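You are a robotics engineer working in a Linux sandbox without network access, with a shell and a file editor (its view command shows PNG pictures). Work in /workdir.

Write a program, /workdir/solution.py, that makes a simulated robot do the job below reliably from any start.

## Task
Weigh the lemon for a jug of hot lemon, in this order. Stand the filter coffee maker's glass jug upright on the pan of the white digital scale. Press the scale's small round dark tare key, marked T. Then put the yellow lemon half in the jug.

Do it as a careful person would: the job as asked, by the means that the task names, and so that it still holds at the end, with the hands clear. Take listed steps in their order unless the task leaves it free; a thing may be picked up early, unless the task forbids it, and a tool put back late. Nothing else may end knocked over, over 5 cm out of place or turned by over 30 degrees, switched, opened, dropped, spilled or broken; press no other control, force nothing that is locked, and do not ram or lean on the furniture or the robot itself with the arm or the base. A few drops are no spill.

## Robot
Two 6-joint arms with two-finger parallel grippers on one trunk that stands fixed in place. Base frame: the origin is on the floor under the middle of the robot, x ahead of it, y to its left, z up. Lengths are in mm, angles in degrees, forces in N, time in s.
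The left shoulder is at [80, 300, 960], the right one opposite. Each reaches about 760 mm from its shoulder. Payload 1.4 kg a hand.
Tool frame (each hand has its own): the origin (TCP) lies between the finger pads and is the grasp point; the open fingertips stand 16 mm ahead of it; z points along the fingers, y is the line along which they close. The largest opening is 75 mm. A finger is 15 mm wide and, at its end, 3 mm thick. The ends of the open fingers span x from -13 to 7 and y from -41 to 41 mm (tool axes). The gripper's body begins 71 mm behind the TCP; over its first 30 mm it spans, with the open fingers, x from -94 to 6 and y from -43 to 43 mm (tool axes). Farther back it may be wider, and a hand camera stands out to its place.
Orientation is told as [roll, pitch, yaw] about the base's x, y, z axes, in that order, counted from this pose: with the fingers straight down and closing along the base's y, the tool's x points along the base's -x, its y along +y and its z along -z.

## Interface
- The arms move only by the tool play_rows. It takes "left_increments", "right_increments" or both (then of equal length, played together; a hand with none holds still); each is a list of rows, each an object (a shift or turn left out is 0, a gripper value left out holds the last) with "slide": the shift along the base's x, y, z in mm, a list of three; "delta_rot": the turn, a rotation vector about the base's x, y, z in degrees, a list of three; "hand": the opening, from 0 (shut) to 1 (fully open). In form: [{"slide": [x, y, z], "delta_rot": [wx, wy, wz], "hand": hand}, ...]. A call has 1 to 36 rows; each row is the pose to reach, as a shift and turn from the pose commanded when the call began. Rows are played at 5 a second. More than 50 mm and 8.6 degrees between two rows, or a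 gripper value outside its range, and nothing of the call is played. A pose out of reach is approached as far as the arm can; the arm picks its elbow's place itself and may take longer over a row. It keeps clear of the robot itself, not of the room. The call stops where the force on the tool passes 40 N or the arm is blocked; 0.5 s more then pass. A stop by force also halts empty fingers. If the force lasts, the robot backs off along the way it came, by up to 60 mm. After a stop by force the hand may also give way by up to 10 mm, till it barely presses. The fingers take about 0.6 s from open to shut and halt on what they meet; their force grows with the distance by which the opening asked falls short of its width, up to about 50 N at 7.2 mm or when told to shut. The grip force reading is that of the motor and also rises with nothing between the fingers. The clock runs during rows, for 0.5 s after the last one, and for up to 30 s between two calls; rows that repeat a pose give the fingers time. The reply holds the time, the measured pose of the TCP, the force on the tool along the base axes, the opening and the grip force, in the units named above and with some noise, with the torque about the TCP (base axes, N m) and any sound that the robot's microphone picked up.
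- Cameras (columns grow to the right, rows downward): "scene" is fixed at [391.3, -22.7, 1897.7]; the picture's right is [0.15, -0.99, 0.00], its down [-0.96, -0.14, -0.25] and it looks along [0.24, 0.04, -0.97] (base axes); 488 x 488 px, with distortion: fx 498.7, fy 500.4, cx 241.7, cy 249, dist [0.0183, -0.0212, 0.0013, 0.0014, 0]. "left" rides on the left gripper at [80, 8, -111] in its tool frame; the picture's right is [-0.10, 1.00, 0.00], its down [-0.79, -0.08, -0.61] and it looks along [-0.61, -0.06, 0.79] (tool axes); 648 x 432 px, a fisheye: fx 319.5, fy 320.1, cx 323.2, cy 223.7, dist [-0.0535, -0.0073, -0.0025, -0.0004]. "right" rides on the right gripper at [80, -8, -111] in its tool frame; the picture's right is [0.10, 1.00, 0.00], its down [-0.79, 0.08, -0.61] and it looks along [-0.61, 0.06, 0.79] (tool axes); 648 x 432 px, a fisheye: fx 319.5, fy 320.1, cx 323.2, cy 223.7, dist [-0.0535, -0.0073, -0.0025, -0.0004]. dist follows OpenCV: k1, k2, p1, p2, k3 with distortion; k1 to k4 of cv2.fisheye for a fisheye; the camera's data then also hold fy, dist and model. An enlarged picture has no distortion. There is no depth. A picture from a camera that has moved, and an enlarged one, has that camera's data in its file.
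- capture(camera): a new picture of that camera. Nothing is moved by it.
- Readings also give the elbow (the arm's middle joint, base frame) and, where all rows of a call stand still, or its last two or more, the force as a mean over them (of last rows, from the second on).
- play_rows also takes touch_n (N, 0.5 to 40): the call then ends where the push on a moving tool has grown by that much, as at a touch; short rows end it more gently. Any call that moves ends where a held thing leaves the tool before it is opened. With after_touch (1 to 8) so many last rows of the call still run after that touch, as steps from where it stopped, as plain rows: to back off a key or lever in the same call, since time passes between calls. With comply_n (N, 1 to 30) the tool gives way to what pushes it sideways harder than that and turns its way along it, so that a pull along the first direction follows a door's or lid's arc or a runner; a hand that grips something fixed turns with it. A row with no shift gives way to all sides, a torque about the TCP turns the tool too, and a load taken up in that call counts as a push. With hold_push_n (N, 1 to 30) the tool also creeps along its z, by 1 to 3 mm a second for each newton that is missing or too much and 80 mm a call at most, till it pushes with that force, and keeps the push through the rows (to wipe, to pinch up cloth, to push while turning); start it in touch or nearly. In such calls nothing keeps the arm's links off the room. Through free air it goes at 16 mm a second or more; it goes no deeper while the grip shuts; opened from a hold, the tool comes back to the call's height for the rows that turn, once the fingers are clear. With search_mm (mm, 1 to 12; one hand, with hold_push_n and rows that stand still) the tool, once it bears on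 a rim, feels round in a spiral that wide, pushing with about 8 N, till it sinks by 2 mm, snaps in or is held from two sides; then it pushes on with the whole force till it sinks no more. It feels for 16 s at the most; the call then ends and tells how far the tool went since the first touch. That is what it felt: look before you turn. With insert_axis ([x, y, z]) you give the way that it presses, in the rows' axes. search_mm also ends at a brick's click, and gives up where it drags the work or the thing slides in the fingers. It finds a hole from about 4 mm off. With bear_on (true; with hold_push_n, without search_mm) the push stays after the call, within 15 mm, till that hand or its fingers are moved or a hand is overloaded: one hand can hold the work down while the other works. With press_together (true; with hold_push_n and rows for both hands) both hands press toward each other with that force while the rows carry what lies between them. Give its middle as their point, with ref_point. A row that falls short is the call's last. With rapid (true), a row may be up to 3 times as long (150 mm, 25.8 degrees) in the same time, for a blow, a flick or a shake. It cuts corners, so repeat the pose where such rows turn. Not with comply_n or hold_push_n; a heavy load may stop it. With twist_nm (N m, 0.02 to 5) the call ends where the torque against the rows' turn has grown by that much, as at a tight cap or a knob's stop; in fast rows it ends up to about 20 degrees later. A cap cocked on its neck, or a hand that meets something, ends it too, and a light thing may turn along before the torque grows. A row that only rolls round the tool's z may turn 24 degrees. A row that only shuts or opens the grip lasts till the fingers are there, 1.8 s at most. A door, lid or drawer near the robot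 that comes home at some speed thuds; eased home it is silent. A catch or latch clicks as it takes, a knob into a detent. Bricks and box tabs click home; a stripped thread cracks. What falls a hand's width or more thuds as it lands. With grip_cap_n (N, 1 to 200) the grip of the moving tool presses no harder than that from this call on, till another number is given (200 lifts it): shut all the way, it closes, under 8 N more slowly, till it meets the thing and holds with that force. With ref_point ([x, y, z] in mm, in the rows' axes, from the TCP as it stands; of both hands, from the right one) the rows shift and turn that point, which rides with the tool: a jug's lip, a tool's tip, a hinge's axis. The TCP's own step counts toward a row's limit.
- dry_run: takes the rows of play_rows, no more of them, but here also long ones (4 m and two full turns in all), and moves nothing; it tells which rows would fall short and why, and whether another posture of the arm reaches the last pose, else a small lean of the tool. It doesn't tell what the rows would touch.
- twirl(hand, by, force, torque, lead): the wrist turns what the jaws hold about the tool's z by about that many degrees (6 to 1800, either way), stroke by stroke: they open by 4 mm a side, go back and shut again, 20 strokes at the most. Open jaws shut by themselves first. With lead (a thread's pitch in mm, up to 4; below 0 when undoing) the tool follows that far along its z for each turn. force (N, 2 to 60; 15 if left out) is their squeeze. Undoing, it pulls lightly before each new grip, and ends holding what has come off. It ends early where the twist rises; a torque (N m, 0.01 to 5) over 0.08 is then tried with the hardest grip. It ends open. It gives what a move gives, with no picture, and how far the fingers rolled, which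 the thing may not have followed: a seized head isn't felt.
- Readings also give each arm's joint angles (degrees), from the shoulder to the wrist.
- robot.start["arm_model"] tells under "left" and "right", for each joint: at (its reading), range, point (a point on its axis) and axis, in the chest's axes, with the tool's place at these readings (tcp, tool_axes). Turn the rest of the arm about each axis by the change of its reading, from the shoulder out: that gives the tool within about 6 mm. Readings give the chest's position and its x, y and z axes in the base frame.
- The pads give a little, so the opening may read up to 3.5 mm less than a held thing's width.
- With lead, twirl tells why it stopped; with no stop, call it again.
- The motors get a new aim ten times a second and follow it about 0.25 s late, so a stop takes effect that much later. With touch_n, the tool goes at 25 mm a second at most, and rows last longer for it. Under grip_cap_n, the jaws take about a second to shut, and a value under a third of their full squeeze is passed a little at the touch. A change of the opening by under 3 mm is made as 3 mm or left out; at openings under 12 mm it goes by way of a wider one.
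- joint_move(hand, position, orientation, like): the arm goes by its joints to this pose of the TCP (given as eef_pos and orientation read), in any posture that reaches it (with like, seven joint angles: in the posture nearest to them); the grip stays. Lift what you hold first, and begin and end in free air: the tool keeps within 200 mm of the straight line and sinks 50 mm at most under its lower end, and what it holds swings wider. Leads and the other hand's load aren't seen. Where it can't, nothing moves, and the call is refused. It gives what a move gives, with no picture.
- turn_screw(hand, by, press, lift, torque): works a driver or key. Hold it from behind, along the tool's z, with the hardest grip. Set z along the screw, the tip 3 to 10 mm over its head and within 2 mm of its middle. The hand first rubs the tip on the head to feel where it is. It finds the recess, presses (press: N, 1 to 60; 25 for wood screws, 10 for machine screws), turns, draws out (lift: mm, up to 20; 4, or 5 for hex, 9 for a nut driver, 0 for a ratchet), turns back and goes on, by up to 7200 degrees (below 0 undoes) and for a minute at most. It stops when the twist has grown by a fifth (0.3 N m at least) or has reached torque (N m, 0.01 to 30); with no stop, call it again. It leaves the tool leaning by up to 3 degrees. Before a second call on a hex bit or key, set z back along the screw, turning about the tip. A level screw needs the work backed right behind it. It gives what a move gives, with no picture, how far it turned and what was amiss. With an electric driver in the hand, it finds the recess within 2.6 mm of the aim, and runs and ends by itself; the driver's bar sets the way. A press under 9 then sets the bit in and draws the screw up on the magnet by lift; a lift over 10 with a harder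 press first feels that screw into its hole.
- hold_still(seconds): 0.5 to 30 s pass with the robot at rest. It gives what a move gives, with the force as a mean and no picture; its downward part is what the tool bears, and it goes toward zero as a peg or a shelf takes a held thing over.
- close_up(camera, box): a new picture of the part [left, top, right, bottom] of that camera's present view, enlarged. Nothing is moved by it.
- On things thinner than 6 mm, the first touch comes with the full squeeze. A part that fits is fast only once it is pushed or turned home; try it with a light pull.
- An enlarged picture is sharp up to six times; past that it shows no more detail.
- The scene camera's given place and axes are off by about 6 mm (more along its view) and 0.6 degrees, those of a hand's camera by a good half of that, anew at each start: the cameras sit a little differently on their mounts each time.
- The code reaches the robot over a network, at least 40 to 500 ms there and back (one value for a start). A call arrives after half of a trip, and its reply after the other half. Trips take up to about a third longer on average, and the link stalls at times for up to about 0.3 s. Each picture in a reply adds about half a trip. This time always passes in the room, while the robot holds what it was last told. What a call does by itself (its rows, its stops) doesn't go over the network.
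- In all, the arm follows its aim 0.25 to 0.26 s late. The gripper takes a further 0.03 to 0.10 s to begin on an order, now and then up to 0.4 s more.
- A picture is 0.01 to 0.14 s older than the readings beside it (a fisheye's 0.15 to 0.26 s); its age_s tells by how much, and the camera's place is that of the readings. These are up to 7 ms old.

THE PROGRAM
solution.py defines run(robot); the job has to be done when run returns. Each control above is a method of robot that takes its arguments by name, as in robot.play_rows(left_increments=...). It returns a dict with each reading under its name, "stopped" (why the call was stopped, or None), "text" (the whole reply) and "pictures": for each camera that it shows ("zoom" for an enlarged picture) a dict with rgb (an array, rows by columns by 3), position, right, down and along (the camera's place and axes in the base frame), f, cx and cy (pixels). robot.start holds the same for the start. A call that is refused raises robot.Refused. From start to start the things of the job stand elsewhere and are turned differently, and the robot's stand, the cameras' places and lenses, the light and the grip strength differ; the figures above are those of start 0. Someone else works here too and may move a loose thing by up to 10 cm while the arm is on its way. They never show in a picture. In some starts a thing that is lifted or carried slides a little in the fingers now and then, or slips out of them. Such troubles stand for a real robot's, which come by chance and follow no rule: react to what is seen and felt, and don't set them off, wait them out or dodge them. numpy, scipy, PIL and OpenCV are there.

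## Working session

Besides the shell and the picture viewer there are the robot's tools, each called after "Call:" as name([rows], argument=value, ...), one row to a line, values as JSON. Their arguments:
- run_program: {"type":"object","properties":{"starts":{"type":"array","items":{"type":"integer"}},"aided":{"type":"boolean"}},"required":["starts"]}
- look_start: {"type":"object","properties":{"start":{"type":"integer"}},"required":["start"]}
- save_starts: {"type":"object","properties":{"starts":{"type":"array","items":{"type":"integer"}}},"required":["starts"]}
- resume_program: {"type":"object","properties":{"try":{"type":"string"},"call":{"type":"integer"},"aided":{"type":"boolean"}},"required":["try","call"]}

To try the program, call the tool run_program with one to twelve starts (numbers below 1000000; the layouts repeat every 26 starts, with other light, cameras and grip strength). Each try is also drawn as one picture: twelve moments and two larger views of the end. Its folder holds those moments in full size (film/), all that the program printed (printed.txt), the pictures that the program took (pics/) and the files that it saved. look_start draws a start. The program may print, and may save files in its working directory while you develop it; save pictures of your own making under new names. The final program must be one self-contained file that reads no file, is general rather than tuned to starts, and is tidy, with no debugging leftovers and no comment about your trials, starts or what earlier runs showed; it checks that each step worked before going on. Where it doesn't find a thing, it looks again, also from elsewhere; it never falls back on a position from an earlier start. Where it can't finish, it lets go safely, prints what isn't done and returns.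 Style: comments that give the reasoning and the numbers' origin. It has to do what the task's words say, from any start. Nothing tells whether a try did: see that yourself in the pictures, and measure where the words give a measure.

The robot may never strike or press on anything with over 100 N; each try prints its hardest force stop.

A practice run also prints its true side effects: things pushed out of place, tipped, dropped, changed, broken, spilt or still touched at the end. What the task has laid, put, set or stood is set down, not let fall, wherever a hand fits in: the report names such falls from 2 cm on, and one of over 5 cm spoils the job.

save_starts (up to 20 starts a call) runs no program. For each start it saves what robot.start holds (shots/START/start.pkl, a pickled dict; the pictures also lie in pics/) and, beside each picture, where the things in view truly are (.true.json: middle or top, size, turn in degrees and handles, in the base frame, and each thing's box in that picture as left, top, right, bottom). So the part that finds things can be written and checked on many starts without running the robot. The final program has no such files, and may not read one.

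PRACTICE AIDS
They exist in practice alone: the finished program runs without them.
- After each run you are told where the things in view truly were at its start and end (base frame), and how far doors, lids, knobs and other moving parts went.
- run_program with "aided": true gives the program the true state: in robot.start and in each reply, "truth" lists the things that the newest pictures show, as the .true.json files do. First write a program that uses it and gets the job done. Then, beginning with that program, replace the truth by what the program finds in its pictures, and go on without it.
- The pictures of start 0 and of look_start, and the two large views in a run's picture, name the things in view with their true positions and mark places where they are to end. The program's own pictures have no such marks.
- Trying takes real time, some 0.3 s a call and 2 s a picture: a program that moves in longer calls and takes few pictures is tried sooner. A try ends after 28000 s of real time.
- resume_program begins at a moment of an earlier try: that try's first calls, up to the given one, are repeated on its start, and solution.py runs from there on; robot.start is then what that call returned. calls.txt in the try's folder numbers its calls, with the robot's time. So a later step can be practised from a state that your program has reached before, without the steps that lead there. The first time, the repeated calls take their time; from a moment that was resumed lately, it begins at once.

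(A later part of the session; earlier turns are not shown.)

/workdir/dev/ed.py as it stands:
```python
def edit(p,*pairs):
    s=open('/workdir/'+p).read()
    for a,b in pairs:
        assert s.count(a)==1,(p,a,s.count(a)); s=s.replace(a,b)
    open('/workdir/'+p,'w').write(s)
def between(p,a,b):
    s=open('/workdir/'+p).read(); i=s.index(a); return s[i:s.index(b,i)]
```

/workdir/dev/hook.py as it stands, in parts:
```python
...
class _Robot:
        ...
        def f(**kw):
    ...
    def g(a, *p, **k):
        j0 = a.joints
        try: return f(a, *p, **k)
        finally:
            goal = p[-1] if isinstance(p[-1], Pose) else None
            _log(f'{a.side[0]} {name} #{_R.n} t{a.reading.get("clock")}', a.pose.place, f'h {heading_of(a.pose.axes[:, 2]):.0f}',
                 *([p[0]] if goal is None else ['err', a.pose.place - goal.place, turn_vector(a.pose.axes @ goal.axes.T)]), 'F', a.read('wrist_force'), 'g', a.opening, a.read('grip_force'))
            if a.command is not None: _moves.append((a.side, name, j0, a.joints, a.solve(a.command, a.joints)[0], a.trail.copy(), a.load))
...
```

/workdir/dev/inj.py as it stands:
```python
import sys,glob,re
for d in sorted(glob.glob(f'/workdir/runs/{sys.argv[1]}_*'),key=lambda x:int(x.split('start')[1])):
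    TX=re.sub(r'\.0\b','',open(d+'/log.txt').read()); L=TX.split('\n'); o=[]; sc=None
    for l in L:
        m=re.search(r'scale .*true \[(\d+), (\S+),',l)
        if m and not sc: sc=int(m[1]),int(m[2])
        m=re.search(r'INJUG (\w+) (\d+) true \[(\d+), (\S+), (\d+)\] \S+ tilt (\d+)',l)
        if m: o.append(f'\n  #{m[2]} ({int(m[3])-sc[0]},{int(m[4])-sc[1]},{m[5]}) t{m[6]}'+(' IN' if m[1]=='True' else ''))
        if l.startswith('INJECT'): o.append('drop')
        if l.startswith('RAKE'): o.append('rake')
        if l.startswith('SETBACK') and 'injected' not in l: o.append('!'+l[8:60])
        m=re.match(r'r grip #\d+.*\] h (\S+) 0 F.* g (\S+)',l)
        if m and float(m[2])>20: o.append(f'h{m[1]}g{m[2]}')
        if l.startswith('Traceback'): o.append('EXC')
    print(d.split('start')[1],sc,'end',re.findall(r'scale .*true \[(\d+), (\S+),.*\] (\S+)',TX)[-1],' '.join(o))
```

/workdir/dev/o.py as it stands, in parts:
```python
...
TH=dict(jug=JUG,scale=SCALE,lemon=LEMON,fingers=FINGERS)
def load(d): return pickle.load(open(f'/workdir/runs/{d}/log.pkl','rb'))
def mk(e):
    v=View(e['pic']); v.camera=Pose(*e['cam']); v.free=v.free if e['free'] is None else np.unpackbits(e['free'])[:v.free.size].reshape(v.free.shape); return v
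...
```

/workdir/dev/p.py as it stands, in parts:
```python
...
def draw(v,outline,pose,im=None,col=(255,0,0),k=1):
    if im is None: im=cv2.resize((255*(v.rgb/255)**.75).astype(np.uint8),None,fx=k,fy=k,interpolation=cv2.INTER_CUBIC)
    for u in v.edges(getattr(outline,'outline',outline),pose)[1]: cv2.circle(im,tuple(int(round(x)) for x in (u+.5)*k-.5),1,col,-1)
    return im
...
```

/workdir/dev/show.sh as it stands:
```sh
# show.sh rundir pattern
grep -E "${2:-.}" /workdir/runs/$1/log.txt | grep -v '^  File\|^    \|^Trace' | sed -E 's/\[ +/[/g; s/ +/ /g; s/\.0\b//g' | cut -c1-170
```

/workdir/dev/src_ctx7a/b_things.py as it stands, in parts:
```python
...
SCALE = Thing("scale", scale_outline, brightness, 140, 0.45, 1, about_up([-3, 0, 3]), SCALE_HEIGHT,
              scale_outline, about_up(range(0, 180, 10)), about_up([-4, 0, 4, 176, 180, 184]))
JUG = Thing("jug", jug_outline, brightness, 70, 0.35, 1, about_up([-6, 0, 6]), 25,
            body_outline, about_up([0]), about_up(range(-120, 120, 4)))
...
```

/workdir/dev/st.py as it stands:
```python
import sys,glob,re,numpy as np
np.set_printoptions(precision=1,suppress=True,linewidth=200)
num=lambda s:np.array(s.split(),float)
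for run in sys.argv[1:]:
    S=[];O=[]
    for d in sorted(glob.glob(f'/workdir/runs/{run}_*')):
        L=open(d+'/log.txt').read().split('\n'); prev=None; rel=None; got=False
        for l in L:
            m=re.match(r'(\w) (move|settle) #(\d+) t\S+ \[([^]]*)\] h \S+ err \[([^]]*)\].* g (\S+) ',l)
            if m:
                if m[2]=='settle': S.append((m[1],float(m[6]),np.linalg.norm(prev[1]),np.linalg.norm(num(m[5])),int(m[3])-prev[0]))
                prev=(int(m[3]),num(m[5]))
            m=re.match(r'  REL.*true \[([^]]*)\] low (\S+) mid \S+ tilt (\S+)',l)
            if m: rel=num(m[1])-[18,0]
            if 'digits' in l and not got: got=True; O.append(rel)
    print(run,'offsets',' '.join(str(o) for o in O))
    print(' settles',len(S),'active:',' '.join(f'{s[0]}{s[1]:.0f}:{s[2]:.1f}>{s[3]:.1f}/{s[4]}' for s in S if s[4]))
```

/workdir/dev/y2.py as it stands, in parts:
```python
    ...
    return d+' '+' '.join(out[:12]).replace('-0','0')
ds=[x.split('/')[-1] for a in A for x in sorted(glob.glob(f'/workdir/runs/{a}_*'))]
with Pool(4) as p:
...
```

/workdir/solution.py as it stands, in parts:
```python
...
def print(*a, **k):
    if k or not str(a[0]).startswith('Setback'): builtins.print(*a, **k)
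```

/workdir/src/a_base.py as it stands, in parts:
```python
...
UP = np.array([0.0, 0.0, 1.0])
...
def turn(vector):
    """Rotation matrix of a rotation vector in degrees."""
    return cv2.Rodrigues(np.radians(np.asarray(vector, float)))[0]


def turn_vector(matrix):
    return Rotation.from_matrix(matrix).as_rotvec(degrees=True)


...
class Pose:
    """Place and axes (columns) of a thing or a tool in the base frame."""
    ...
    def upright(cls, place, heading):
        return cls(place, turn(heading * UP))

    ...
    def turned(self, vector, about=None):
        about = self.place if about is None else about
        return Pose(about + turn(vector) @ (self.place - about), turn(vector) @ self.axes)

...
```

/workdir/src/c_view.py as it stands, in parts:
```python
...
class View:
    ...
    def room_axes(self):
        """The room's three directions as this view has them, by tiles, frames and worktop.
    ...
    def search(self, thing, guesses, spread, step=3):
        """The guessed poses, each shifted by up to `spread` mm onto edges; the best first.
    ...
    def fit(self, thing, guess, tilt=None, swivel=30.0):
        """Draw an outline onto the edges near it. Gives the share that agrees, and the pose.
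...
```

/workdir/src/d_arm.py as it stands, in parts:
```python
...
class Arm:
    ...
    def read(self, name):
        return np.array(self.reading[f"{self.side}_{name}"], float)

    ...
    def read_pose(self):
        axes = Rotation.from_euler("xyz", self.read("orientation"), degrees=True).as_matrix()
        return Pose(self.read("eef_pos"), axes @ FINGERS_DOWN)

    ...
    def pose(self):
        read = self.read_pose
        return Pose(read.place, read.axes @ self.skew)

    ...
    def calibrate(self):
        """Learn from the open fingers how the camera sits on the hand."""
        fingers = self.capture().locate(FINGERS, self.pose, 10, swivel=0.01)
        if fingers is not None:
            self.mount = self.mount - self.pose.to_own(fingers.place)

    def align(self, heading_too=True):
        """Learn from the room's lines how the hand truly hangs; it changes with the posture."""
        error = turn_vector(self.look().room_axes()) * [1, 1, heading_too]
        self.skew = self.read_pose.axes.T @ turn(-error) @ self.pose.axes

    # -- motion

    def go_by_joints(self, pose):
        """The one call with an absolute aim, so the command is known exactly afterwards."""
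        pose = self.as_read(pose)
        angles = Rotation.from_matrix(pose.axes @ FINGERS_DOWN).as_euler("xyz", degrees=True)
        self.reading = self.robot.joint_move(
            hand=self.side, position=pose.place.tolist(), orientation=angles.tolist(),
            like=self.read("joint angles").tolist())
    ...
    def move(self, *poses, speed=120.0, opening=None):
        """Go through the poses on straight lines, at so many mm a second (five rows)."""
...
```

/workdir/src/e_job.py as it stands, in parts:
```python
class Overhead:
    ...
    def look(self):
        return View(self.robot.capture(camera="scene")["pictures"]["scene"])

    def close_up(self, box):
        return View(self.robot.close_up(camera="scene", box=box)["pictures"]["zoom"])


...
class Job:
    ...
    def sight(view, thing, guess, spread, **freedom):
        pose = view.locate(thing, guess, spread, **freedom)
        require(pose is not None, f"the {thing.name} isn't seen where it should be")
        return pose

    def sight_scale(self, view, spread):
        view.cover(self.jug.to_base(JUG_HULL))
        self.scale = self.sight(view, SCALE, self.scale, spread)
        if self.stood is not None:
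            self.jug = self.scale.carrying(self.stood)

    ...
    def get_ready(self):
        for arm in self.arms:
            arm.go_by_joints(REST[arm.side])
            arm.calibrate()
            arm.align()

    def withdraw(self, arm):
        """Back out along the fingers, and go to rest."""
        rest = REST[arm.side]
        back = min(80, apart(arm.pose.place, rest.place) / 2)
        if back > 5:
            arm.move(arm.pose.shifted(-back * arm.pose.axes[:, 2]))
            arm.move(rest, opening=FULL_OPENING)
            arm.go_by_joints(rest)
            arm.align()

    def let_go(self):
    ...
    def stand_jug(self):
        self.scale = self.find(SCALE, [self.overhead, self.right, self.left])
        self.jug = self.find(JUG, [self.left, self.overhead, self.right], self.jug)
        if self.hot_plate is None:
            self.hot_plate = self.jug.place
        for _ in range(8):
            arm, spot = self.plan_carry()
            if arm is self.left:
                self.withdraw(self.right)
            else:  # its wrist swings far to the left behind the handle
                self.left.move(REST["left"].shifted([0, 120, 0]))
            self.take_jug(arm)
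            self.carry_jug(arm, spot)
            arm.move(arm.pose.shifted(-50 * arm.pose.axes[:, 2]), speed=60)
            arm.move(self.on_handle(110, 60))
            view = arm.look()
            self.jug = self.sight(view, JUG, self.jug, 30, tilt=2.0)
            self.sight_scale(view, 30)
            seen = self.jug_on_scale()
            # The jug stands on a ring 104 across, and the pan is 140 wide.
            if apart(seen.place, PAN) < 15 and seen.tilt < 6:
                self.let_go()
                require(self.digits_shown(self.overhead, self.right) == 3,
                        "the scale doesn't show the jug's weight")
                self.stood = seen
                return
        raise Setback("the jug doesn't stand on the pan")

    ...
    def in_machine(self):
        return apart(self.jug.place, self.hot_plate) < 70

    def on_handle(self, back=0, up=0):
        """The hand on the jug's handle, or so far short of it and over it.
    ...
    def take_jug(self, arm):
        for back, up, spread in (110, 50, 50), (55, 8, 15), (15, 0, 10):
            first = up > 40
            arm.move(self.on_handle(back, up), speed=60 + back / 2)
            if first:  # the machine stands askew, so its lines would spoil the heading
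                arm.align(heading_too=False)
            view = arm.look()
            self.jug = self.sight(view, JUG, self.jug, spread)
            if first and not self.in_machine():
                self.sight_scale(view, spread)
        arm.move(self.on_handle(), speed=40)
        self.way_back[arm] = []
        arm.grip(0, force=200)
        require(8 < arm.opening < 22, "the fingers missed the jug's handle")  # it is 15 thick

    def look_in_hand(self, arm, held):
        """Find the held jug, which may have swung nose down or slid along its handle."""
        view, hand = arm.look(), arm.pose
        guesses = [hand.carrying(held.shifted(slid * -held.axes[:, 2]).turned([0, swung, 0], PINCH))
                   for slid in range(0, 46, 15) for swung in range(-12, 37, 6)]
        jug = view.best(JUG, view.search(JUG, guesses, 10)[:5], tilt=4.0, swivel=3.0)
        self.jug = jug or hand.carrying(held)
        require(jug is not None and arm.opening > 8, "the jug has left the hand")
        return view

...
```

```bash
cd /workdir; python dev/inj.py 030; python dev/st.py 030 | head -1
```

```text
5 (660, -208) end ('660', '-208', '-90') 
  #97 (9,-154,803) t0 h-6g48.5 drop 
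  #118 (-2,-126,803) t0 h46g48.7 drop 
  #139 (46,-145,803) t167 h-5g46.9 drop 
  #160 (35,-160,803) t0 h-7g49.4 drop 
  #181 (24,-156,803) t0 h-6g49.2 
  #207 (17,3,825) t0 IN
7 (627, -150) end ('627', '-150', '-90') 
  #92 (27,-308,803) t0 h-16g47.8 drop 
  #113 (7,-177,803) t0 h-4g49.1 drop 
  #134 (-8,-169,803) t0 h-3g48.5 drop 
  #155 (-20,-169,803) t0 h-3g49 drop 
  #176 (-30,-164,803) t0 h-2g49.5 
  #202 (14,1,825) t0 IN
12 (610, -42) end ('610', '-42', '-90') !the scale isn't seen where it should be 
  #99 (101,-152,803) t0 h10g48.9 drop 
  #120 (101,-145,803) t0 h10g48.9 drop 
  #141 (76,-98,815) t32 rake h62g48.6 drop 
  #171 (50,-128,803) t0 h51g48.3 drop 
  #192 (41,-139,803) t0 h11g49.5 
  #218 (23,6,825) t0 IN
20 (660, -302) end ('660', '-302', '-90') 
  #103 (-100,-145,803) t0 h-16g48.4 drop 
  #124 (-62,-109,812) t23 rake h-14g48.8 drop 
  #154 (-69,-138,803) t0 h-14g48.8 drop 
  #175 (-79,-133,803) t0 h-34g49.1 drop 
  #196 (-40,-71,821) t0 h34g48.4 
  #222 (27,2,825) t0 IN
030 offsets [6.4 5.1] [-0.4 -4.5] [1.4 1.1] [-1.9 -0.1]
```

```bash
cd /workdir && sh dev/show.sh 030_start12 '.' | grep -n -B16 -A14 'SETBACK the scale'
```

```text
4- see #5 v1 fingers 0.62 [397.9 -301.7 969.2] h -179.7 tilt 135.4 
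5- see #7 v2 scale 0.83 [612.5 -36. 803.6] h 0.2 tilt 0.1 true [610, -42, 799] -90 tilt 0 
6-l move #8 t10.8 [459.5 250.2 967.3] h 0 err [-0.5 0.2 -2.7] [0.2 0.2 0. ] F [-3.2 0.9 -1.1] g 75 0.1
7- see #9 v3 jug 0.58 [717.3 255.2 806.6] h 11.3 tilt 1.1 true [714. 256.1] z [828, 956] h 12 tilt 0 
8-l move #10 t16.6 [533.3 218.4 928.8] h 11 err [-1.1 0.1 -1.3] [0.2 0.1 -0.3] F [-3.5 1.7 0.5] g 75 0.1
9- see #12 v4 jug 0.50 [722.1 257.3 807.1] h 11.9 tilt 0.4 true [714. 256.1] z [828, 956] h 12 tilt 0 
10-l move #13 t20.7 [591.3 229. 885. ] h 12 err [-0.8 -0.3 -2.1] [-0. 0.3 -0.2] F [-7.3 0.5 1.3] g 75 0.1
11- see #14 v5 jug 0.50 [725.4 258.2 806. ] h 11.5 tilt 1.1 true [714. 256.1] z [828, 956] h 12 tilt 0 
12-l move #15 t23.7 [633.8 238.9 876.8] h 12 err [0.9 -0.4 0.4] [0.1 -0.2 0. ] F [-4.4 0.1 1.6] g 75 0
13- see #16 v6 jug 0.53 [727.9 257. 805.3] h 11 tilt 1.6 true [714. 256.1] z [828, 956] h 12 tilt 0 
14-l move #17 t26.4 [649.2 241. 874.1] h 11 err [-0.2 -1.3 -1.1] [0.1 0.1 -0.1] F [-5.4 0.1 1.5] g 75 0
15-l grip #18 t28.4 [649.9 240.9 874.9] h 11 0 F [-4.2 0.1 1.4] g 12.3 58.9
16-l move #19 t30.2 [649.5 241.2 881.7] h 11 err [-0.4 0.3 -1.2] [-0. 0.3 0. ] F [-0.1 0.2 -5.6] g 12.3 58.6
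17-l move #20 t36.3 [501.3 263.9 868.5] h -31 err [-1.8 -0.8 -1.4] [-0.1 0.4 0. ] F [-3.4 -1.6 -1.2] g 12.3 58.7
18- see #21 v7 jug 0.54 [569.3 224.4 799.3] h -30.2 tilt 1.8 true [559.6 227.5] z [808, 955] h -28 tilt 6 
19- see #21 v8 scale 0.44 [630.5 -168.6 819.9] h 16.5 tilt 1.7 true [610, -42, 799] -90 tilt 0 NONE
20:SETBACK the scale isn't seen where it should be
21-l move #22 t41 [491.6 211.6 882. ] h 11 err [-1.2 1.2 -0.9] [0.2 0.2 -0. ] F [-3.5 1.1 -1.8] g 12.3 58.5
22-l move #23 t42.6 [490.3 212.3 874.3] h 11 err [-1.3 0.7 -0.7] [0.1 0.1 0.1] F [-0.3 -0.2 0.4] g 12.3 59.1
23-l move #24 t44.2 [490.1 211.6 866.6] h 11 err [-1.5 0. -1.4] [-0.1 0.3 0. ] F [0.7 -0.1 -1.2] g 12.3 58.9
24-l move #25 t45.8 [490.4 211.3 859.6] h 11 err [-1.2 -0.3 -1.4] [0.1 0.6 -0. ] F [0.1 0.1 0. ] g 12.3 58.5
25-l move #26 t47.6 [490.1 211.2 853.2] h 11 err [-1.5 -0.4 -0.8] [0.1 0.5 -0. ] F [-0.3 -0.4 -0.2] g 12.3 59.5
26-l move #27 t49.4 [490.1 212.9 845.8] h 11 err [-1.5 1.3 -1.2] [-0. 0.4 0. ] F [-0.1 -1.2 -0.2] g 12.3 59.2
27-l move #28 t51 [490.3 212.1 839.4] h 11 err [-1.3 0.5 -0.6] [0.2 0. 0.1] F [-0.2 -0.4 -0.3] g 12.3 58.9
28-l move #29 t52.6 [493.9 210.9 837.8] h 11 err [2.3 -0.7 4.8] [0. -1. -0.1] F [-3.4 0.3 1.9] g 12.3 58.7
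29-l move #30 t54.4 [497.4 209.3 837. ] h 11 err [5.8 -2.3 11. ] [-0.5 -2.5 0.2] F [0.3 0. -0.3] g 12.3 58.8
30-l grip #31 t55.8 [497.4 209.4 836.9] h 11 0 F [0. 0. 1.7] g 12.9 9
31-l move #32 t57.5 [499.2 208.2 835.5] h 11 err [1.8 -1.2 5.6] [-0.1 -1.3 0. ] F [-1.8 -0.2 5.5] g 12.9 9.3
32-l move #33 t59.3 [503.3 207.3 835.4] h 11 err [5.9 -2.1 12.5] [-0.5 -2.7 0.3] F [-5.2 0.1 6.3] g 13.2 10.3
33-l grip #35 t62.3 [502.7 206.5 835.7] h 11 75 F [1.4 -0.6 -0.1] g 75 0
34-l move #36 t64.3 [473.2 199.9 844.5] h 11 err [-0.4 -1.1 1.5] [-0.2 -0.4 0. ] F [3.1 0.3 -2. ] g 75 0
```

```bash
cd /workdir && cat > dev/y4.py <<'E'
import sys; A=sys.argv[1:]; sys.argv=['x']
exec(open('/workdir/dev/o.py').read())
st,V,M=load(A[0]); e=V[int(A[1])]; v=mk(e); g=e['guess']; th=TH[e['thing']]
G=Pose(g[0],g[1]); print('guess',G.place,g[2],'cam',v.camera.place)
for p in v.search(th,map(G.turned,th.doubts),g[2]):
    s,q=v.fit(th,p); print(p.place,'->',round(s,2),q.place,round(q.heading,1),round(q.tilt,1))
im=draw(v,th,Pose(*e['pose']),k=2); im=draw(v,th,G,im=im,col=(0,255,0),k=2)
im[cv2.resize(v.free,None,fx=2,fy=2)==0]//=2
cv2.imwrite('dev/a.png',(im[::-1,::-1] if v.camera.axes[2,1]>0 else im)[...,::-1])
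E
python dev/y4.py 030_start12 8
```

```text
guess [612.5 -36.  803.6] 50 cam [392.2 341.  833.2]
[614.1 -81.2 821.4] -> 0.43 [ 630.3 -167.7  819.9] 16.8 1.7
[614.1 -81.2 821.4] -> 0.28 [ 591.7 -137.1  822. ] 40.4 1.4
[614.1 -81.2 821.4] -> 0.28 [ 591.5 -136.7  822. ] 40.7 1.4
```

View /workdir/dev/a.png

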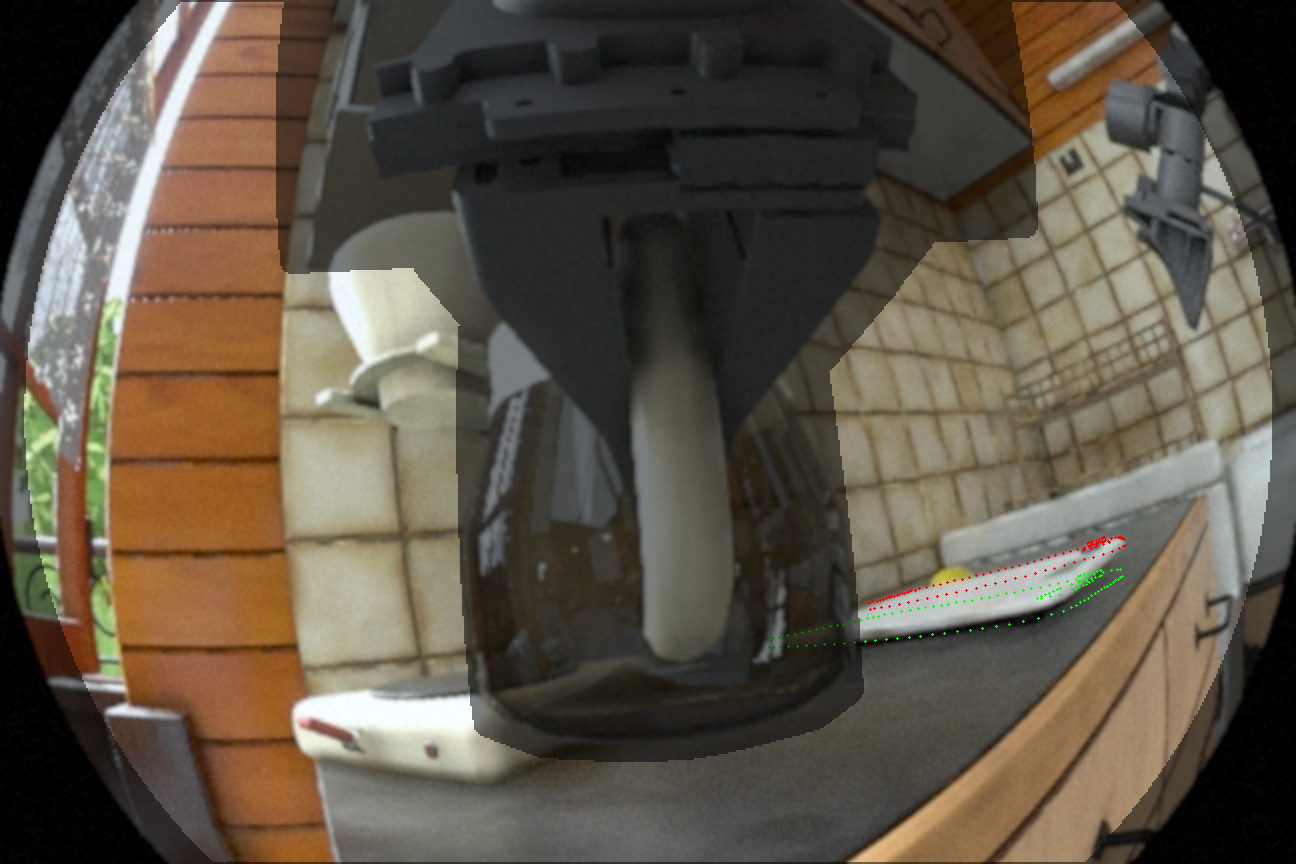

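```bash
cd /workdir && cat > dev/y5.py <<'E'
import sys,glob,re; A=sys.argv[1:]; sys.argv=['x']
exec(open('/workdir/dev/o.py').read())
from multiprocessing import Pool
def one(d):
    st,V,M=load(d)
    i=next((i for i,e in enumerate(V) if e['thing']=='scale' and e['pic'].get('model')=='fisheye'),None)
    if i is None: return d
    e=V[i]; v=mk(e); g=e['guess']; G=Pose(g[0],g[1]); err=turn_vector(v.room_axes())*[1,1,0]
    z=V[i-2]['pose'][0][2]-20
    def go(v,G,spread=50):
        r=[v.fit(SCALE,p) for p in v.search(SCALE,map(G.turned,SCALE.doubts),spread)]; s,q=max(r,key=lambda e:e[0]); return f'{s:.2f}{q.place-G.place}h{q.heading:.0f}t{q.tilt:.0f}'
    a=go(v,G); v.camera=v.camera.turned(-err,about=v.camera.place+v.camera.axes@[0,0,130]); v.maps={}
    b=go(v,G); c=go(v,Pose(np.r_[G.place[:2],z],G.axes))
    return f'{d} err{err[:2]} dz{z-G.place[2]:.0f} hgt{v.camera.place[2]-z:.0f} | {a} | {b} | {c}'.replace('  ',' ')
ds=[x.split('/')[-1] for a in A for x in sorted(glob.glob(f'/workdir/runs/{a}_*'))]
with Pool(2) as p:
    for r in p.map(one,ds): print(r)
E
python dev/y5.py 030 029 026 024
```

```text
030_start12 err[-5.2 2.8] dz-18 hgt49 | 0.43[ 17.8 -131.7  16.3]h17t2 | 0.70[ 1.6  3.5 -11.7]h-1t1 | 0.70[0.7 6.6 6.9]h-1t1
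030_start20 err[-1.  0.8] dz-26 hgt45 | 0.66[ -4.6  2.1 -13. ]h-4t2 | 0.67[ -3.4  3.2 -20.4]h-4t1 | 0.67[-3.7 3.7 5.2]h-4t1
030_start5 err[1.7 0.2] dz-2 hgt48 | 0.67[-15.2 -1.1 -10.8]h-3t1 | 0.68[-17.3  5.5  2.6]h-2t1 | 0.68[-17.4  5.5  4.3]h-3t1
030_start7 err[-0.2 1. ] dz-6 hgt51 | 0.76[-13.8 -0.7 -0.5]h-2t1 | 0.76[-12.2 -0.9 -0.5]h-2t2 | 0.76[-12.2 -0.4  5.4]h-2t2
029_start16 err[ 0.4 -0.6] dz-4 hgt48 | 0.72[ -5.6 -10.6 -0.4]h-4t2 | 0.73[-8. -4.1 2.8]h-3t1 | 0.72[ -6.6 -10.6  6.7]h-4t1
029_start17 err[0. 0.2] dz-16 hgt49 | 0.66[ 3.8 13.2 -11. ]h-2t1 | 0.67[ 4.1 13.5 -10.3]h-2t1 | 0.67[ 4.1 13.2 5.9]h-2t1
029_start18 err[0.8 0.1] dz-11 hgt47 | 0.69[-10.2  5.8 -14.6]h-3t1 | 0.68[-10.3  4.7 -7.1]h-3t1 | 0.68[-10.1  4.6  3.8]h-3t1
029_start22 err[-3.8 0.9] dz-39 hgt49 | 0.69[-16.2 31.3 -2.6]h-1t4 | 0.70[-14.3 32.4 -27.9]h-1t1 | 0.71[-14.2 31.7 11.4]h-2t1
029_start25 err[ 2.1 -1.1] dz18 hgt45 | 0.68[-16.3 20.  12.9]h-2t2 | 0.68[-21.  26.2 27. ]h-2t1 | 0.69[-20.  22.4  8.2]h-2t1
029_start5 err[1.7 0.1] dz-2 hgt48 | 0.73[-12.8 -5.8 -12.4]h-3t1 | 0.72[-13.1 -7.5  0.6]h-2t1 | 0.72[-13.  -7.7  2.1]h-2t1
026_start12 err[-4.5 2. ] dz-19 hgt50 | 0.63[-8.8 26.9 10.2]h-0t5 | 0.73[ 0.8  7.4 -10.7]h-2t1 | 0.73[0.7 7.4 8.5]h-2t1
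026_start20 err[-0.9 0.3] dz-25 hgt46 | 0.66[-16.7 49. -10.5]h-2t1 | 0.65[-15.4 46.2 -17.2]h-3t1 | 0.65[-14.7 43.8  7.1]h-3t1
026_start24 err[0.6 1. ] dz3 hgt44 | 0.78[-6.7 1.5 2.5]h-1t1 | 0.77[-5.7 2.5 7.7]h-2t2 | 0.77[-5.7 2.7 4.6]h-2t2
026_start25 err[ 1.2 -0.5] dz17 hgt45 | 0.71[-18.  16.8 18.1]h-2t1 | 0.70[-20.3 19.4 26.4]h-1t1 | 0.71[-19.4 17.1  8.9]h-1t1
026_start7 err[-0.5 0.7] dz-6 hgt43 | 0.62[-12.1 -42.4  0.8]h1t1 | 0.75[-13.9  8.8 -0.2]h-2t1 | 0.75[-13.9  9.2  5.6]h-2t1
026_start9 err[ 4.4 -0.6] dz9 hgt43 | 0.71[-16.2 12.6 -13.8]h-3t4 | 0.72[-19.5 16.8 18.1]h-2t2 | 0.72[-19.7 17.4  9. ]h-2t2
024_start10 err[2.7 0.2] dz3 hgt47 | 0.70[ 4.3 -10.5 -11.7]h-3t2 | 0.68[ 3.5 -9.6 9.3]h-3t2 | 0.68[ 3.7 -9.9 6.3]h-3t2
024_start11 err[1. 0.8] dz-1 hgt46 | 0.79[-3.7 13.2 -4.9]h-1t0 | 0.79[-2.5 12.1 2.5]h-1t1 | 0.79[-2.7 13.3 3.3]h-1t1
024_start14 err[1.3 1.1] dz-17 hgt49 | 0.73[ 3.  13.7 -19.6]h-2t0 | 0.73[ 4. 15.1 -7.3]h-2t2 | 0.73[ 3.7 16.9 9.5]h-2t2
024_start15 err[-2.5 0.9] dz-28 hgt50 | 0.77[-1.7 3. -5.4]h-1t3 | 0.78[ -0.6  6. -20.3]h-2t1 | 0.78[-0.4 5.2 7.3]h-2t1
024_start17 err[0. 0.4] dz-15 hgt49 | 0.71[ 4.7 2.1 -8.5]h-3t1 | 0.71[ 4.9 4.4 -7.4]h-3t2 | 0.72[5.3 2.9 7.3]h-3t2
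024_start21 err[-0.2 0.4] dz-5 hgt51 | 0.78[ 1.1 -19.5  2.2]h-1t2 | 0.77[ 1.5 -19.1  1.7]h-1t2 | 0.77[ 1.6 -19.4  6.9]h-2t2
024_start23 err[-0.  0.3] dz-13 hgt40 | 0.65[-8.4 14.3 -1.9]h-2t1 | 0.65[-7.5 12.6 -1.6]h-2t1 | 0.64[-7.2 11.6 10.9]h-2t1
024_start25 err[ 1.5 -0.7] dz22 hgt45 | 0.74[-19.9 22.8 20.2]h-2t2 | 0.74[-20.6 19.1 29.5]h-2t1 | 0.74[-20.6 19.4  7.4]h-2t1
024_start5 err[1.8 0.8] dz-1 hgt47 | 0.64[-11.8 -21.8 -13.7]h-3t1 | 0.63[-11.4 -20.4  2. ]h-4t2 | 0.64[-11.5 -20.6  3.3]h-4t2
024_start6 err[-2.5 0.4] dz-23 hgt51 | 0.79[-7.9 15.9 -0.1]h-2t3 | 0.79[ -6.1 12.1 -15.6]h-2t2 | 0.79[-5.8 11.3 7. ]h-2t2
024_start7 err[-0.2 0.9] dz-5 hgt52 | 0.79[-14.7  1.5  1.4]h-3t1 | 0.77[-13.6  4.  1.3]h-3t1 | 0.78[-13.4  2.9  5.8]h-2t2
024_start9 err[ 4.3 -0.3] dz12 hgt44 | 0.72[-17.4  8.6 -13. ]h-3t3 | 0.71[-19.7 10.9 19.4]h-3t2 | 0.71[-19.7 11.  7.5]h-3t2
```

```bash
cd /workdir && cat > dev/y6.py <<'E'
import sys,glob,re; A=sys.argv[1:]; sys.argv=['x']
exec(open('/workdir/dev/o.py').read())
from multiprocessing import Pool
def one(d):
    st,V,M=load(d); o=[]; 
    for i,e in enumerate(V):
        if e['thing']=='digits': break
        if e['thing']=='jug' and e['pic'].get('model')=='fisheye' and i>3:
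            v=mk(e); t0=time.time(); err=turn_vector(v.room_axes()); t=time.time()-t0
            sc=[f for f in V[i+1:i+2] if f['thing']=='scale' and f['n']==e['n']]
            s=''
            if sc: P=Pose(*sc[0]['pose']); s='(%.0f,%.0f)'%tuple(turn_vector(P.axes@turn(-P.heading*UP))[:2])
            o.append(f'{err[0]:.1f},{err[1]:.1f}{s}')
    return d[4:]+f' {t:.2f}s '+' '.join(o[:13])
ds=[x.split('/')[-1] for a in A for x in sorted(glob.glob(f'/workdir/runs/{a}_*'))]
with Pool(2) as p:
    for r in p.map(one,ds): print(r)
E
python dev/y6.py 026 030
```

```text
start12 0.07s 1.5,-0.3 0.9,0.6 0.8,0.5 -4.4,2.1(-5,1) -4.4,2.0 -2.5,1.6(-4,1) -1.6,1.6(-4,1) -1.1,1.0(-3,1) -1.3,0.7(-2,0) -1.3,0.9 -1.7,0.6(-2,1)
start20 0.07s 0.5,-0.2 0.0,0.4 0.0,0.5 -0.8,0.4(-1,-0) -1.1,0.9 -0.8,0.3 -0.7,0.4 -0.7,0.5 -0.8,-0.3(-1,-1) -0.4,1.6(-1,0) -0.4,1.8 -0.3,1.1 -0.3,1.6
start24 0.11s -0.3,-0.1 -0.3,0.9 -0.3,1.0 0.6,1.1(-0,-0) -0.0,0.4 0.5,0.2(-1,-1) 0.3,0.4(-1,-1) 0.5,-0.0(-1,-0) -0.2,0.2(-1,-1) -0.2,0.5 -0.1,-0.3(-1,-0)
start25 0.06s -0.8,-0.3 -1.3,0.3 -1.3,0.6 1.2,-0.6(1,-1) 0.3,-0.2 -0.1,0.0 -0.2,-0.1 0.1,-0.3(-1,-1) -1.5,0.3(-2,-0) -1.3,1.1 -1.3,0.9 -1.4,1.1 -0.8,0.8(-1,-1)
start7 0.11s -0.1,-0.1 -0.1,0.8 -0.1,1.0 -0.5,0.8(0,-1) -0.7,0.4 -0.2,0.5(-2,-1) 0.0,0.3(-2,-0) -0.3,0.3(-2,-0) -0.7,0.5(-1,-1) -0.8,0.4 -0.5,-0.2(-1,-0)
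start9 0.19s -1.2,0.0 -1.7,0.7 -1.1,1.0 4.4,-0.2(3,-2) 3.1,-0.9(4,-2) 1.9,-0.7(1,-2) 2.7,-0.7(1,-2) 1.6,-0.6(0,-2) 0.9,-0.6(-0,-2) 0.4,0.0(-0,-1) 0.2,-0.1 0.2,-0.8(-0,-1)
start12 0.06s 0.1,0.0 -0.6,0.7 -0.6,0.9 -5.0,2.8(-1,1) 0.0,-0.1 0.1,-0.0(0,-1) -0.9,1.1 -1.5,1.2 -1.9,1.2 -1.7,1.1(-1,-1) -2.7,2.1(-1,-0) -2.8,2.5(-3,1) -2.9,3.2(-3,2)
start20 0.10s 0.0,0.1 -0.5,0.7 -0.5,0.9 -0.9,0.8(-2,-0) -1.5,1.1 -1.1,1.0 -0.9,0.3 -0.5,0.9 -0.7,0.6(-1,-1) -0.0,-0.1(-0,-2) -0.0,-0.5 0.1,-1.4 0.0,-1.0
start5 0.06s -0.0,0.0 -0.2,0.9 0.0,1.3 1.7,0.3(1,-1) 0.1,-0.1(0,-1) -0.6,0.7 -0.6,0.4 -0.8,0.6(-1,-1) -0.1,0.0(-0,-1) -0.6,0.4 -0.4,-0.1 -0.1,0.2 0.2,-0.1(0,-2)
start7 0.07s 0.1,-0.0 0.1,0.9 -0.3,1.2 -0.1,1.0(-1,-0) -0.0,0.9 -0.5,1.1(-1,-0) 0.0,0.0(-1,-1) -0.1,-0.5 -0.2,-0.3 0.6,-0.0 0.1,-0.1 0.6,-0.4(-1,-2) 0.5,-0.7(-1,-2)
```

```bash
cd /workdir && python - <<'E'
exec(open('/workdir/dev/ed.py').read())
edit('src/d_arm.py',
(between('src/d_arm.py','    def align(self','    # -- motion'),''),
('''    def close_up(self, box):
''','''    def level_look(self, heading_too=False):
        """A new view, whose room lines also tell how the hand truly hangs.

        The readings miss that by up to 8 degrees, differently in each posture. The heading is
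        only taken from afar: the coffee maker stands askew, and its lines would spoil it.
        """
        view = self.look()
        error = turn_vector(view.room_axes()) * [1, 1, heading_too]
        self.skew = self.read_pose.axes.T @ turn(-error) @ self.pose.axes
        view.camera = view.camera.turned(-error, about=self.pose.place)
        return view

    def close_up(self, box):
'''))
edit('src/e_job.py',
('''            arm.calibrate()
            arm.align()
''','''            arm.calibrate()
            arm.level_look(heading_too=True)
'''),
('''            arm.go_by_joints(rest)
            arm.align()
''','''            arm.go_by_joints(rest)
            arm.level_look(heading_too=True)
'''),
(between('src/e_job.py','            first = up > 40','                self.sight_scale(view, spread)\n        arm.move(self.on_handle(), speed=40)'),
'''            arm.move(self.on_handle(back, up), speed=60 + back / 2)
            view = arm.level_look()
            self.jug = self.sight(view, JUG, self.jug, spread)
            if up > 40 and not self.in_machine():
'''),
('''            view = arm.look()
            self.jug = self.sight(view, JUG, self.jug, 30, tilt=2.0)''','''            view = arm.level_look()
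            self.jug = self.sight(view, JUG, self.jug, 30, tilt=2.0)'''),
("        view, hand = arm.look(), arm.pose\n","        view, hand = arm.level_look(), arm.pose\n"),
("self.sight(view, SCALE, self.scale, spread)","self.sight(view, SCALE, Pose.upright(self.scale.place, self.scale.heading), spread)"))
E
sh dev/build.sh; awk 'length>100{print FILENAME":"FNR": "length}' src/*.py
```

```text
src/b_things.py:162: 104
src/b_things.py:169: 104
src/c_view.py:32: 102
src/c_view.py:107: 105
src/c_view.py:123: 103
src/c_view.py:153: 106
src/c_view.py:154: 116
src/d_arm.py:107: 103
src/d_arm.py:211: 104
src/e_job.py:94: 104
src/e_job.py:143: 106
src/e_job.py:183: 103
src/e_job.py:256: 101
src/e_job.py:341: 107
src/e_job.py:406: 103
src/e_job.py:448: 107
```

```bash
cd /workdir && cat > dev/y7.py <<'E'
import sys,glob,re; A=sys.argv[1:]; sys.argv=['x']
exec(open('/workdir/dev/o.py').read())
import collections
out=collections.defaultdict(list)
for d in [x.split('/')[-1] for a in A for x in sorted(glob.glob(f'/workdir/runs/{a}_*'))]:
    st,V,M=load(d)
    for i,e in enumerate(V):
        if e['thing'] in TH and e.get('guess') is not None and e['pose'] and e['share']>=TH[e['thing']].enough:
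            g=e['guess']; dist=np.linalg.norm(e['cam'][0]-g[0]); off=np.abs(e['pose'][0]-g[0]).max()
            out[e['thing'],e['pic'].get('model')=='fisheye',g[2]].append((round(off),round(dist),round(e['share'],2),d[1:3]+'/'+d[9:],i))
for k in sorted(out): print(k,len(out[k]),sorted(out[k])[::-1][:4])
E
python dev/y7.py 024 026 029 030
```

```text
('fingers', True, 10) 56 [(8, 137, np.float64(0.51), '29/22', 0), (7, 137, np.float64(0.66), '29/18', 1), (7, 137, np.float64(0.6), '29/17', 0), (6, 137, np.float64(0.73), '29/25', 1)]
('jug', True, 10) 79 [(6, 232, np.float64(0.47), '24/23', 6), (5, 232, np.float64(0.46), '26/25', 17), (5, 229, np.float64(0.52), '26/12', 6), (5, 226, np.float64(0.49), '26/25', 6)]
('jug', True, 15) 54 [(20, 264, np.float64(0.47), '30/20', 17), (10, 265, np.float64(0.43), '24/9', 63), (9, 261, np.float64(0.6), '24/17', 5), (6, 272, np.float64(0.52), '26/12', 5)]
('jug', True, 25) 25 [(10, 234, np.float64(0.59), '30/20', 80), (8, 239, np.float64(0.59), '24/17', 35), (7, 238, np.float64(0.58), '24/14', 45), (7, 228, np.float64(0.61), '24/10', 42)]
('jug', True, 30) 46 [(17, 335, np.float64(0.5), '30/20', 13), (12, 336, np.float64(0.58), '30/5', 13), (11, 332, np.float64(0.61), '29/25', 12), (11, 330, np.float64(0.47), '24/9', 75)]
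('jug', True, 50) 63 [(77, 324, np.float64(0.36), '30/20', 15), (70, 419, np.float64(0.37), '29/5', 19), (32, 325, np.float64(0.52), '29/22', 14), (28, 612, np.float64(0.59), '24/9', 54)]
('lemon', True, 15) 168 [(23, 177, np.float64(0.44), '26/25', 52), (23, 138, np.float64(0.49), '26/9', 71), (19, 158, np.float64(0.76), '26/20', 94), (14, 151, np.float64(0.66), '26/9', 43)]
('lemon', True, 30) 19 [(17, 216, np.float64(0.57), '26/12', 104), (13, 214, np.float64(0.53), '26/12', 97), (13, 211, np.float64(0.85), '26/9', 42), (12, 218, np.float64(0.9), '26/12', 111)]
('lemon', True, 50) 117 [(84, 237, np.float64(0.88), '26/7', 69), (50, 242, np.float64(0.49), '24/21', 57), (49, 243, np.float64(0.48), '24/21', 40), (46, 244, np.float64(0.51), '24/21', 62)]
('scale', False, 50) 189 [(28, 1160, np.float64(0.8), '24/15', 23), (25, 1155, np.float64(0.85), '24/15', 54), (25, 1155, np.float64(0.85), '24/15', 52), (25, 1155, np.float64(0.84), '24/15', 35)]
('scale', True, 10) 28 [(3, 247, np.float64(0.64), '29/25', 36), (1, 253, np.float64(0.65), '24/21', 27), (1, 253, np.float64(0.59), '24/23', 24), (1, 250, np.float64(0.67), '24/6', 27)]
('scale', True, 15) 28 [(3, 254, np.float64(0.61), '24/15', 26), (3, 250, np.float64(0.68), '29/17', 35), (3, 248, np.float64(0.66), '29/22', 37), (2, 250, np.float64(0.62), '24/25', 34)]
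('scale', True, 25) 213 [(42, 353, np.float64(0.65), '24/10', 12), (36, 325, np.float64(0.71), '26/12', 11), (32, 424, np.float64(0.76), '26/7', 11), (32, 383, np.float64(0.67), '24/17', 12)]
('scale', True, 30) 46 [(40, 462, np.float64(0.71), '26/20', 14), (37, 462, np.float64(0.77), '29/22', 13), (36, 471, np.float64(0.75), '29/25', 13), (33, 447, np.float64(0.78), '24/25', 13)]
('scale', True, 50) 110 [(49, 626, np.float64(0.66), '26/20', 8), (42, 487, np.float64(0.62), '26/7', 8), (35, 486, np.float64(0.62), '29/22', 15), (31, 558, np.float64(0.69), '29/22', 8)]
```

```bash
cd /workdir && sh dev/show.sh 030_start20 '.' | grep -A26 'v12 jug'; python dev/o.py 030_start20 13 15 16 17 18
```

```text
 see #35 v12 jug 0.37 [584.5 -115.5 771.1] h -12.7 tilt 12.1 true [603.2 -112.8] z [789, 920] h -9 tilt 1 
l grip #37 t51.4 [527.7 -102.3 857.9] h -14 75 F [0.5 -0.3 -0.3] g 74.9 0
l move #38 t53.5 [479.7 -88.8 868.3] h -14 err [-1.5 1.9 -3.9] [0.6 0.4 -0.1] F [3.2 -2.8 -2. ] g 74.9 0.1
l move #39 t55.7 [400. -73.5 901.5] h -13 err [-1.1 0.7 -1.6] [-0.1 -0.1 -0.3] F [3.5 -4.1 -1.7] g 74.9 0
 see #40 v13 jug 0.50 [597.3 -119.5 788.4] h -11.2 tilt 0.4 true [603.2 -113.8] z [790, 918] h -9 tilt 0 
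 see #40 v14 scale 0.62 [655.9 -307.5 811. ] h 0 tilt 1.3 true [660, -302, 799] -90 tilt 0 
 REL [-58.9 188.2 -19.3] tilt 1.7 true [-56.8 188.2] low -18 mid -18 tilt 0
l move #41 t61.3 [460. 370.7 968. ] h -0 err [0. 0.7 -2. ] [-0.1 0.4 0. ] F [-2.9 -1.8 -0.2] g 74.9 0
r move #42 t65 [413.4 -82.4 909.4] h -11 err [-0. 0.8 -1.6] [0. -0. 0.2] F [-1.3 -3.3 1. ] g 74.9 0
 see #44 v15 jug 0.36 [674. -138.8 791.9] h -4.5 tilt 0.4 true [691.4 -146.1] z [790, 918] h -5 tilt 0 
 see #44 v16 scale 0.72 [663.1 -297.3 814.5] h 1.3 tilt 2 true [660, -302, 799] -90 tilt 0 
r move #45 t68.9 [541.6 -127.7 871. ] h -5 err [0.7 0.6 -0.3] [-0. 0. -0.2] F [-2.4 -0.1 1.2] g 74.9 0
 see #46 v17 jug 0.47 [694.4 -146.2 792.7] h -4.8 tilt 1 true [691.4 -146.1] z [790, 918] h -5 tilt 0 
r move #47 t71.5 [600.7 -138.8 863.9] h -5 err [0.2 0.2 0.5] [-0. 0.1 0.1] F [-3.3 -1.1 1.4] g 74.9 0.1
 see #48 v18 jug 0.46 [693.5 -147.1 790.7] h -4.7 tilt 1.4 true [691.4 -146.1] z [790, 918] h -5 tilt 0 
r move #49 t73.3 [615.9 -141.3 862.2] h -5 err [1.7 -0. 1.3] [0.3 -0.4 -0.2] F [-4.5 -1.1 2.2] g 74.9 0
r grip #50 t74.8 [616.4 -141.2 862. ] h -4 0 F [-2. 0.2 1.7] g 12.5 56.8
r move #51 t76.8 [618. -141.2 883. ] h -4 err [1.6 0. 1. ] [0.1 -0.3 -0. ] F [-0.8 -0.4 -5.6] g 12.5 57.2
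 see #52 v19 jug 0.53 [702. -148.5 816. ] h -5 tilt 5.2 true [693.4 -146.1] z [809, 937] h -5 tilt 0 
 REL [42.2 147.8 0.4] tilt 3.2 true [33.4 155.9] low 1 mid 1 tilt 0
r move #53 t79 [618.3 -141.3 900.7] h -4 err [1.5 -0.1 -0.6] [-0.1 -0.5 -0.1] F [-0.2 1.3 -4.6] g 12.5 57.5
 see #54 v20 jug 0.55 [703.5 -147.9 830.8] h -3.9 tilt 3.5 true [692.4 -147.1] z [822, 957] h -5 tilt 2 
 see #54 v21 scale 0.73 [673.4 -303.8 810.9] h -0.1 tilt 2 true [660, -302, 799] -90 tilt 0 
 REL [30.6 155.9 18.6] tilt 1.7 true [32.4 154.9] low 14 mid 17 tilt 2
r move #55 t81.3 [610.3 -177.1 892.6] h -11 err [-3.1 0. -5.6] [-0.2 0.7 0.2] F [1.7 0.7 -4.3] g 12.5 57.5
 see #56 v22 jug 0.56 [689.9 -194.5 821.7] h -11 tilt 2.6 true [684. -190.7] z [811, 950] h -11 tilt 3 
 see #56 v23 scale 0.76 [666.1 -303.3 812.3] h 0.2 tilt 2.1 true [660, -302, 799] -90 tilt 0 
```

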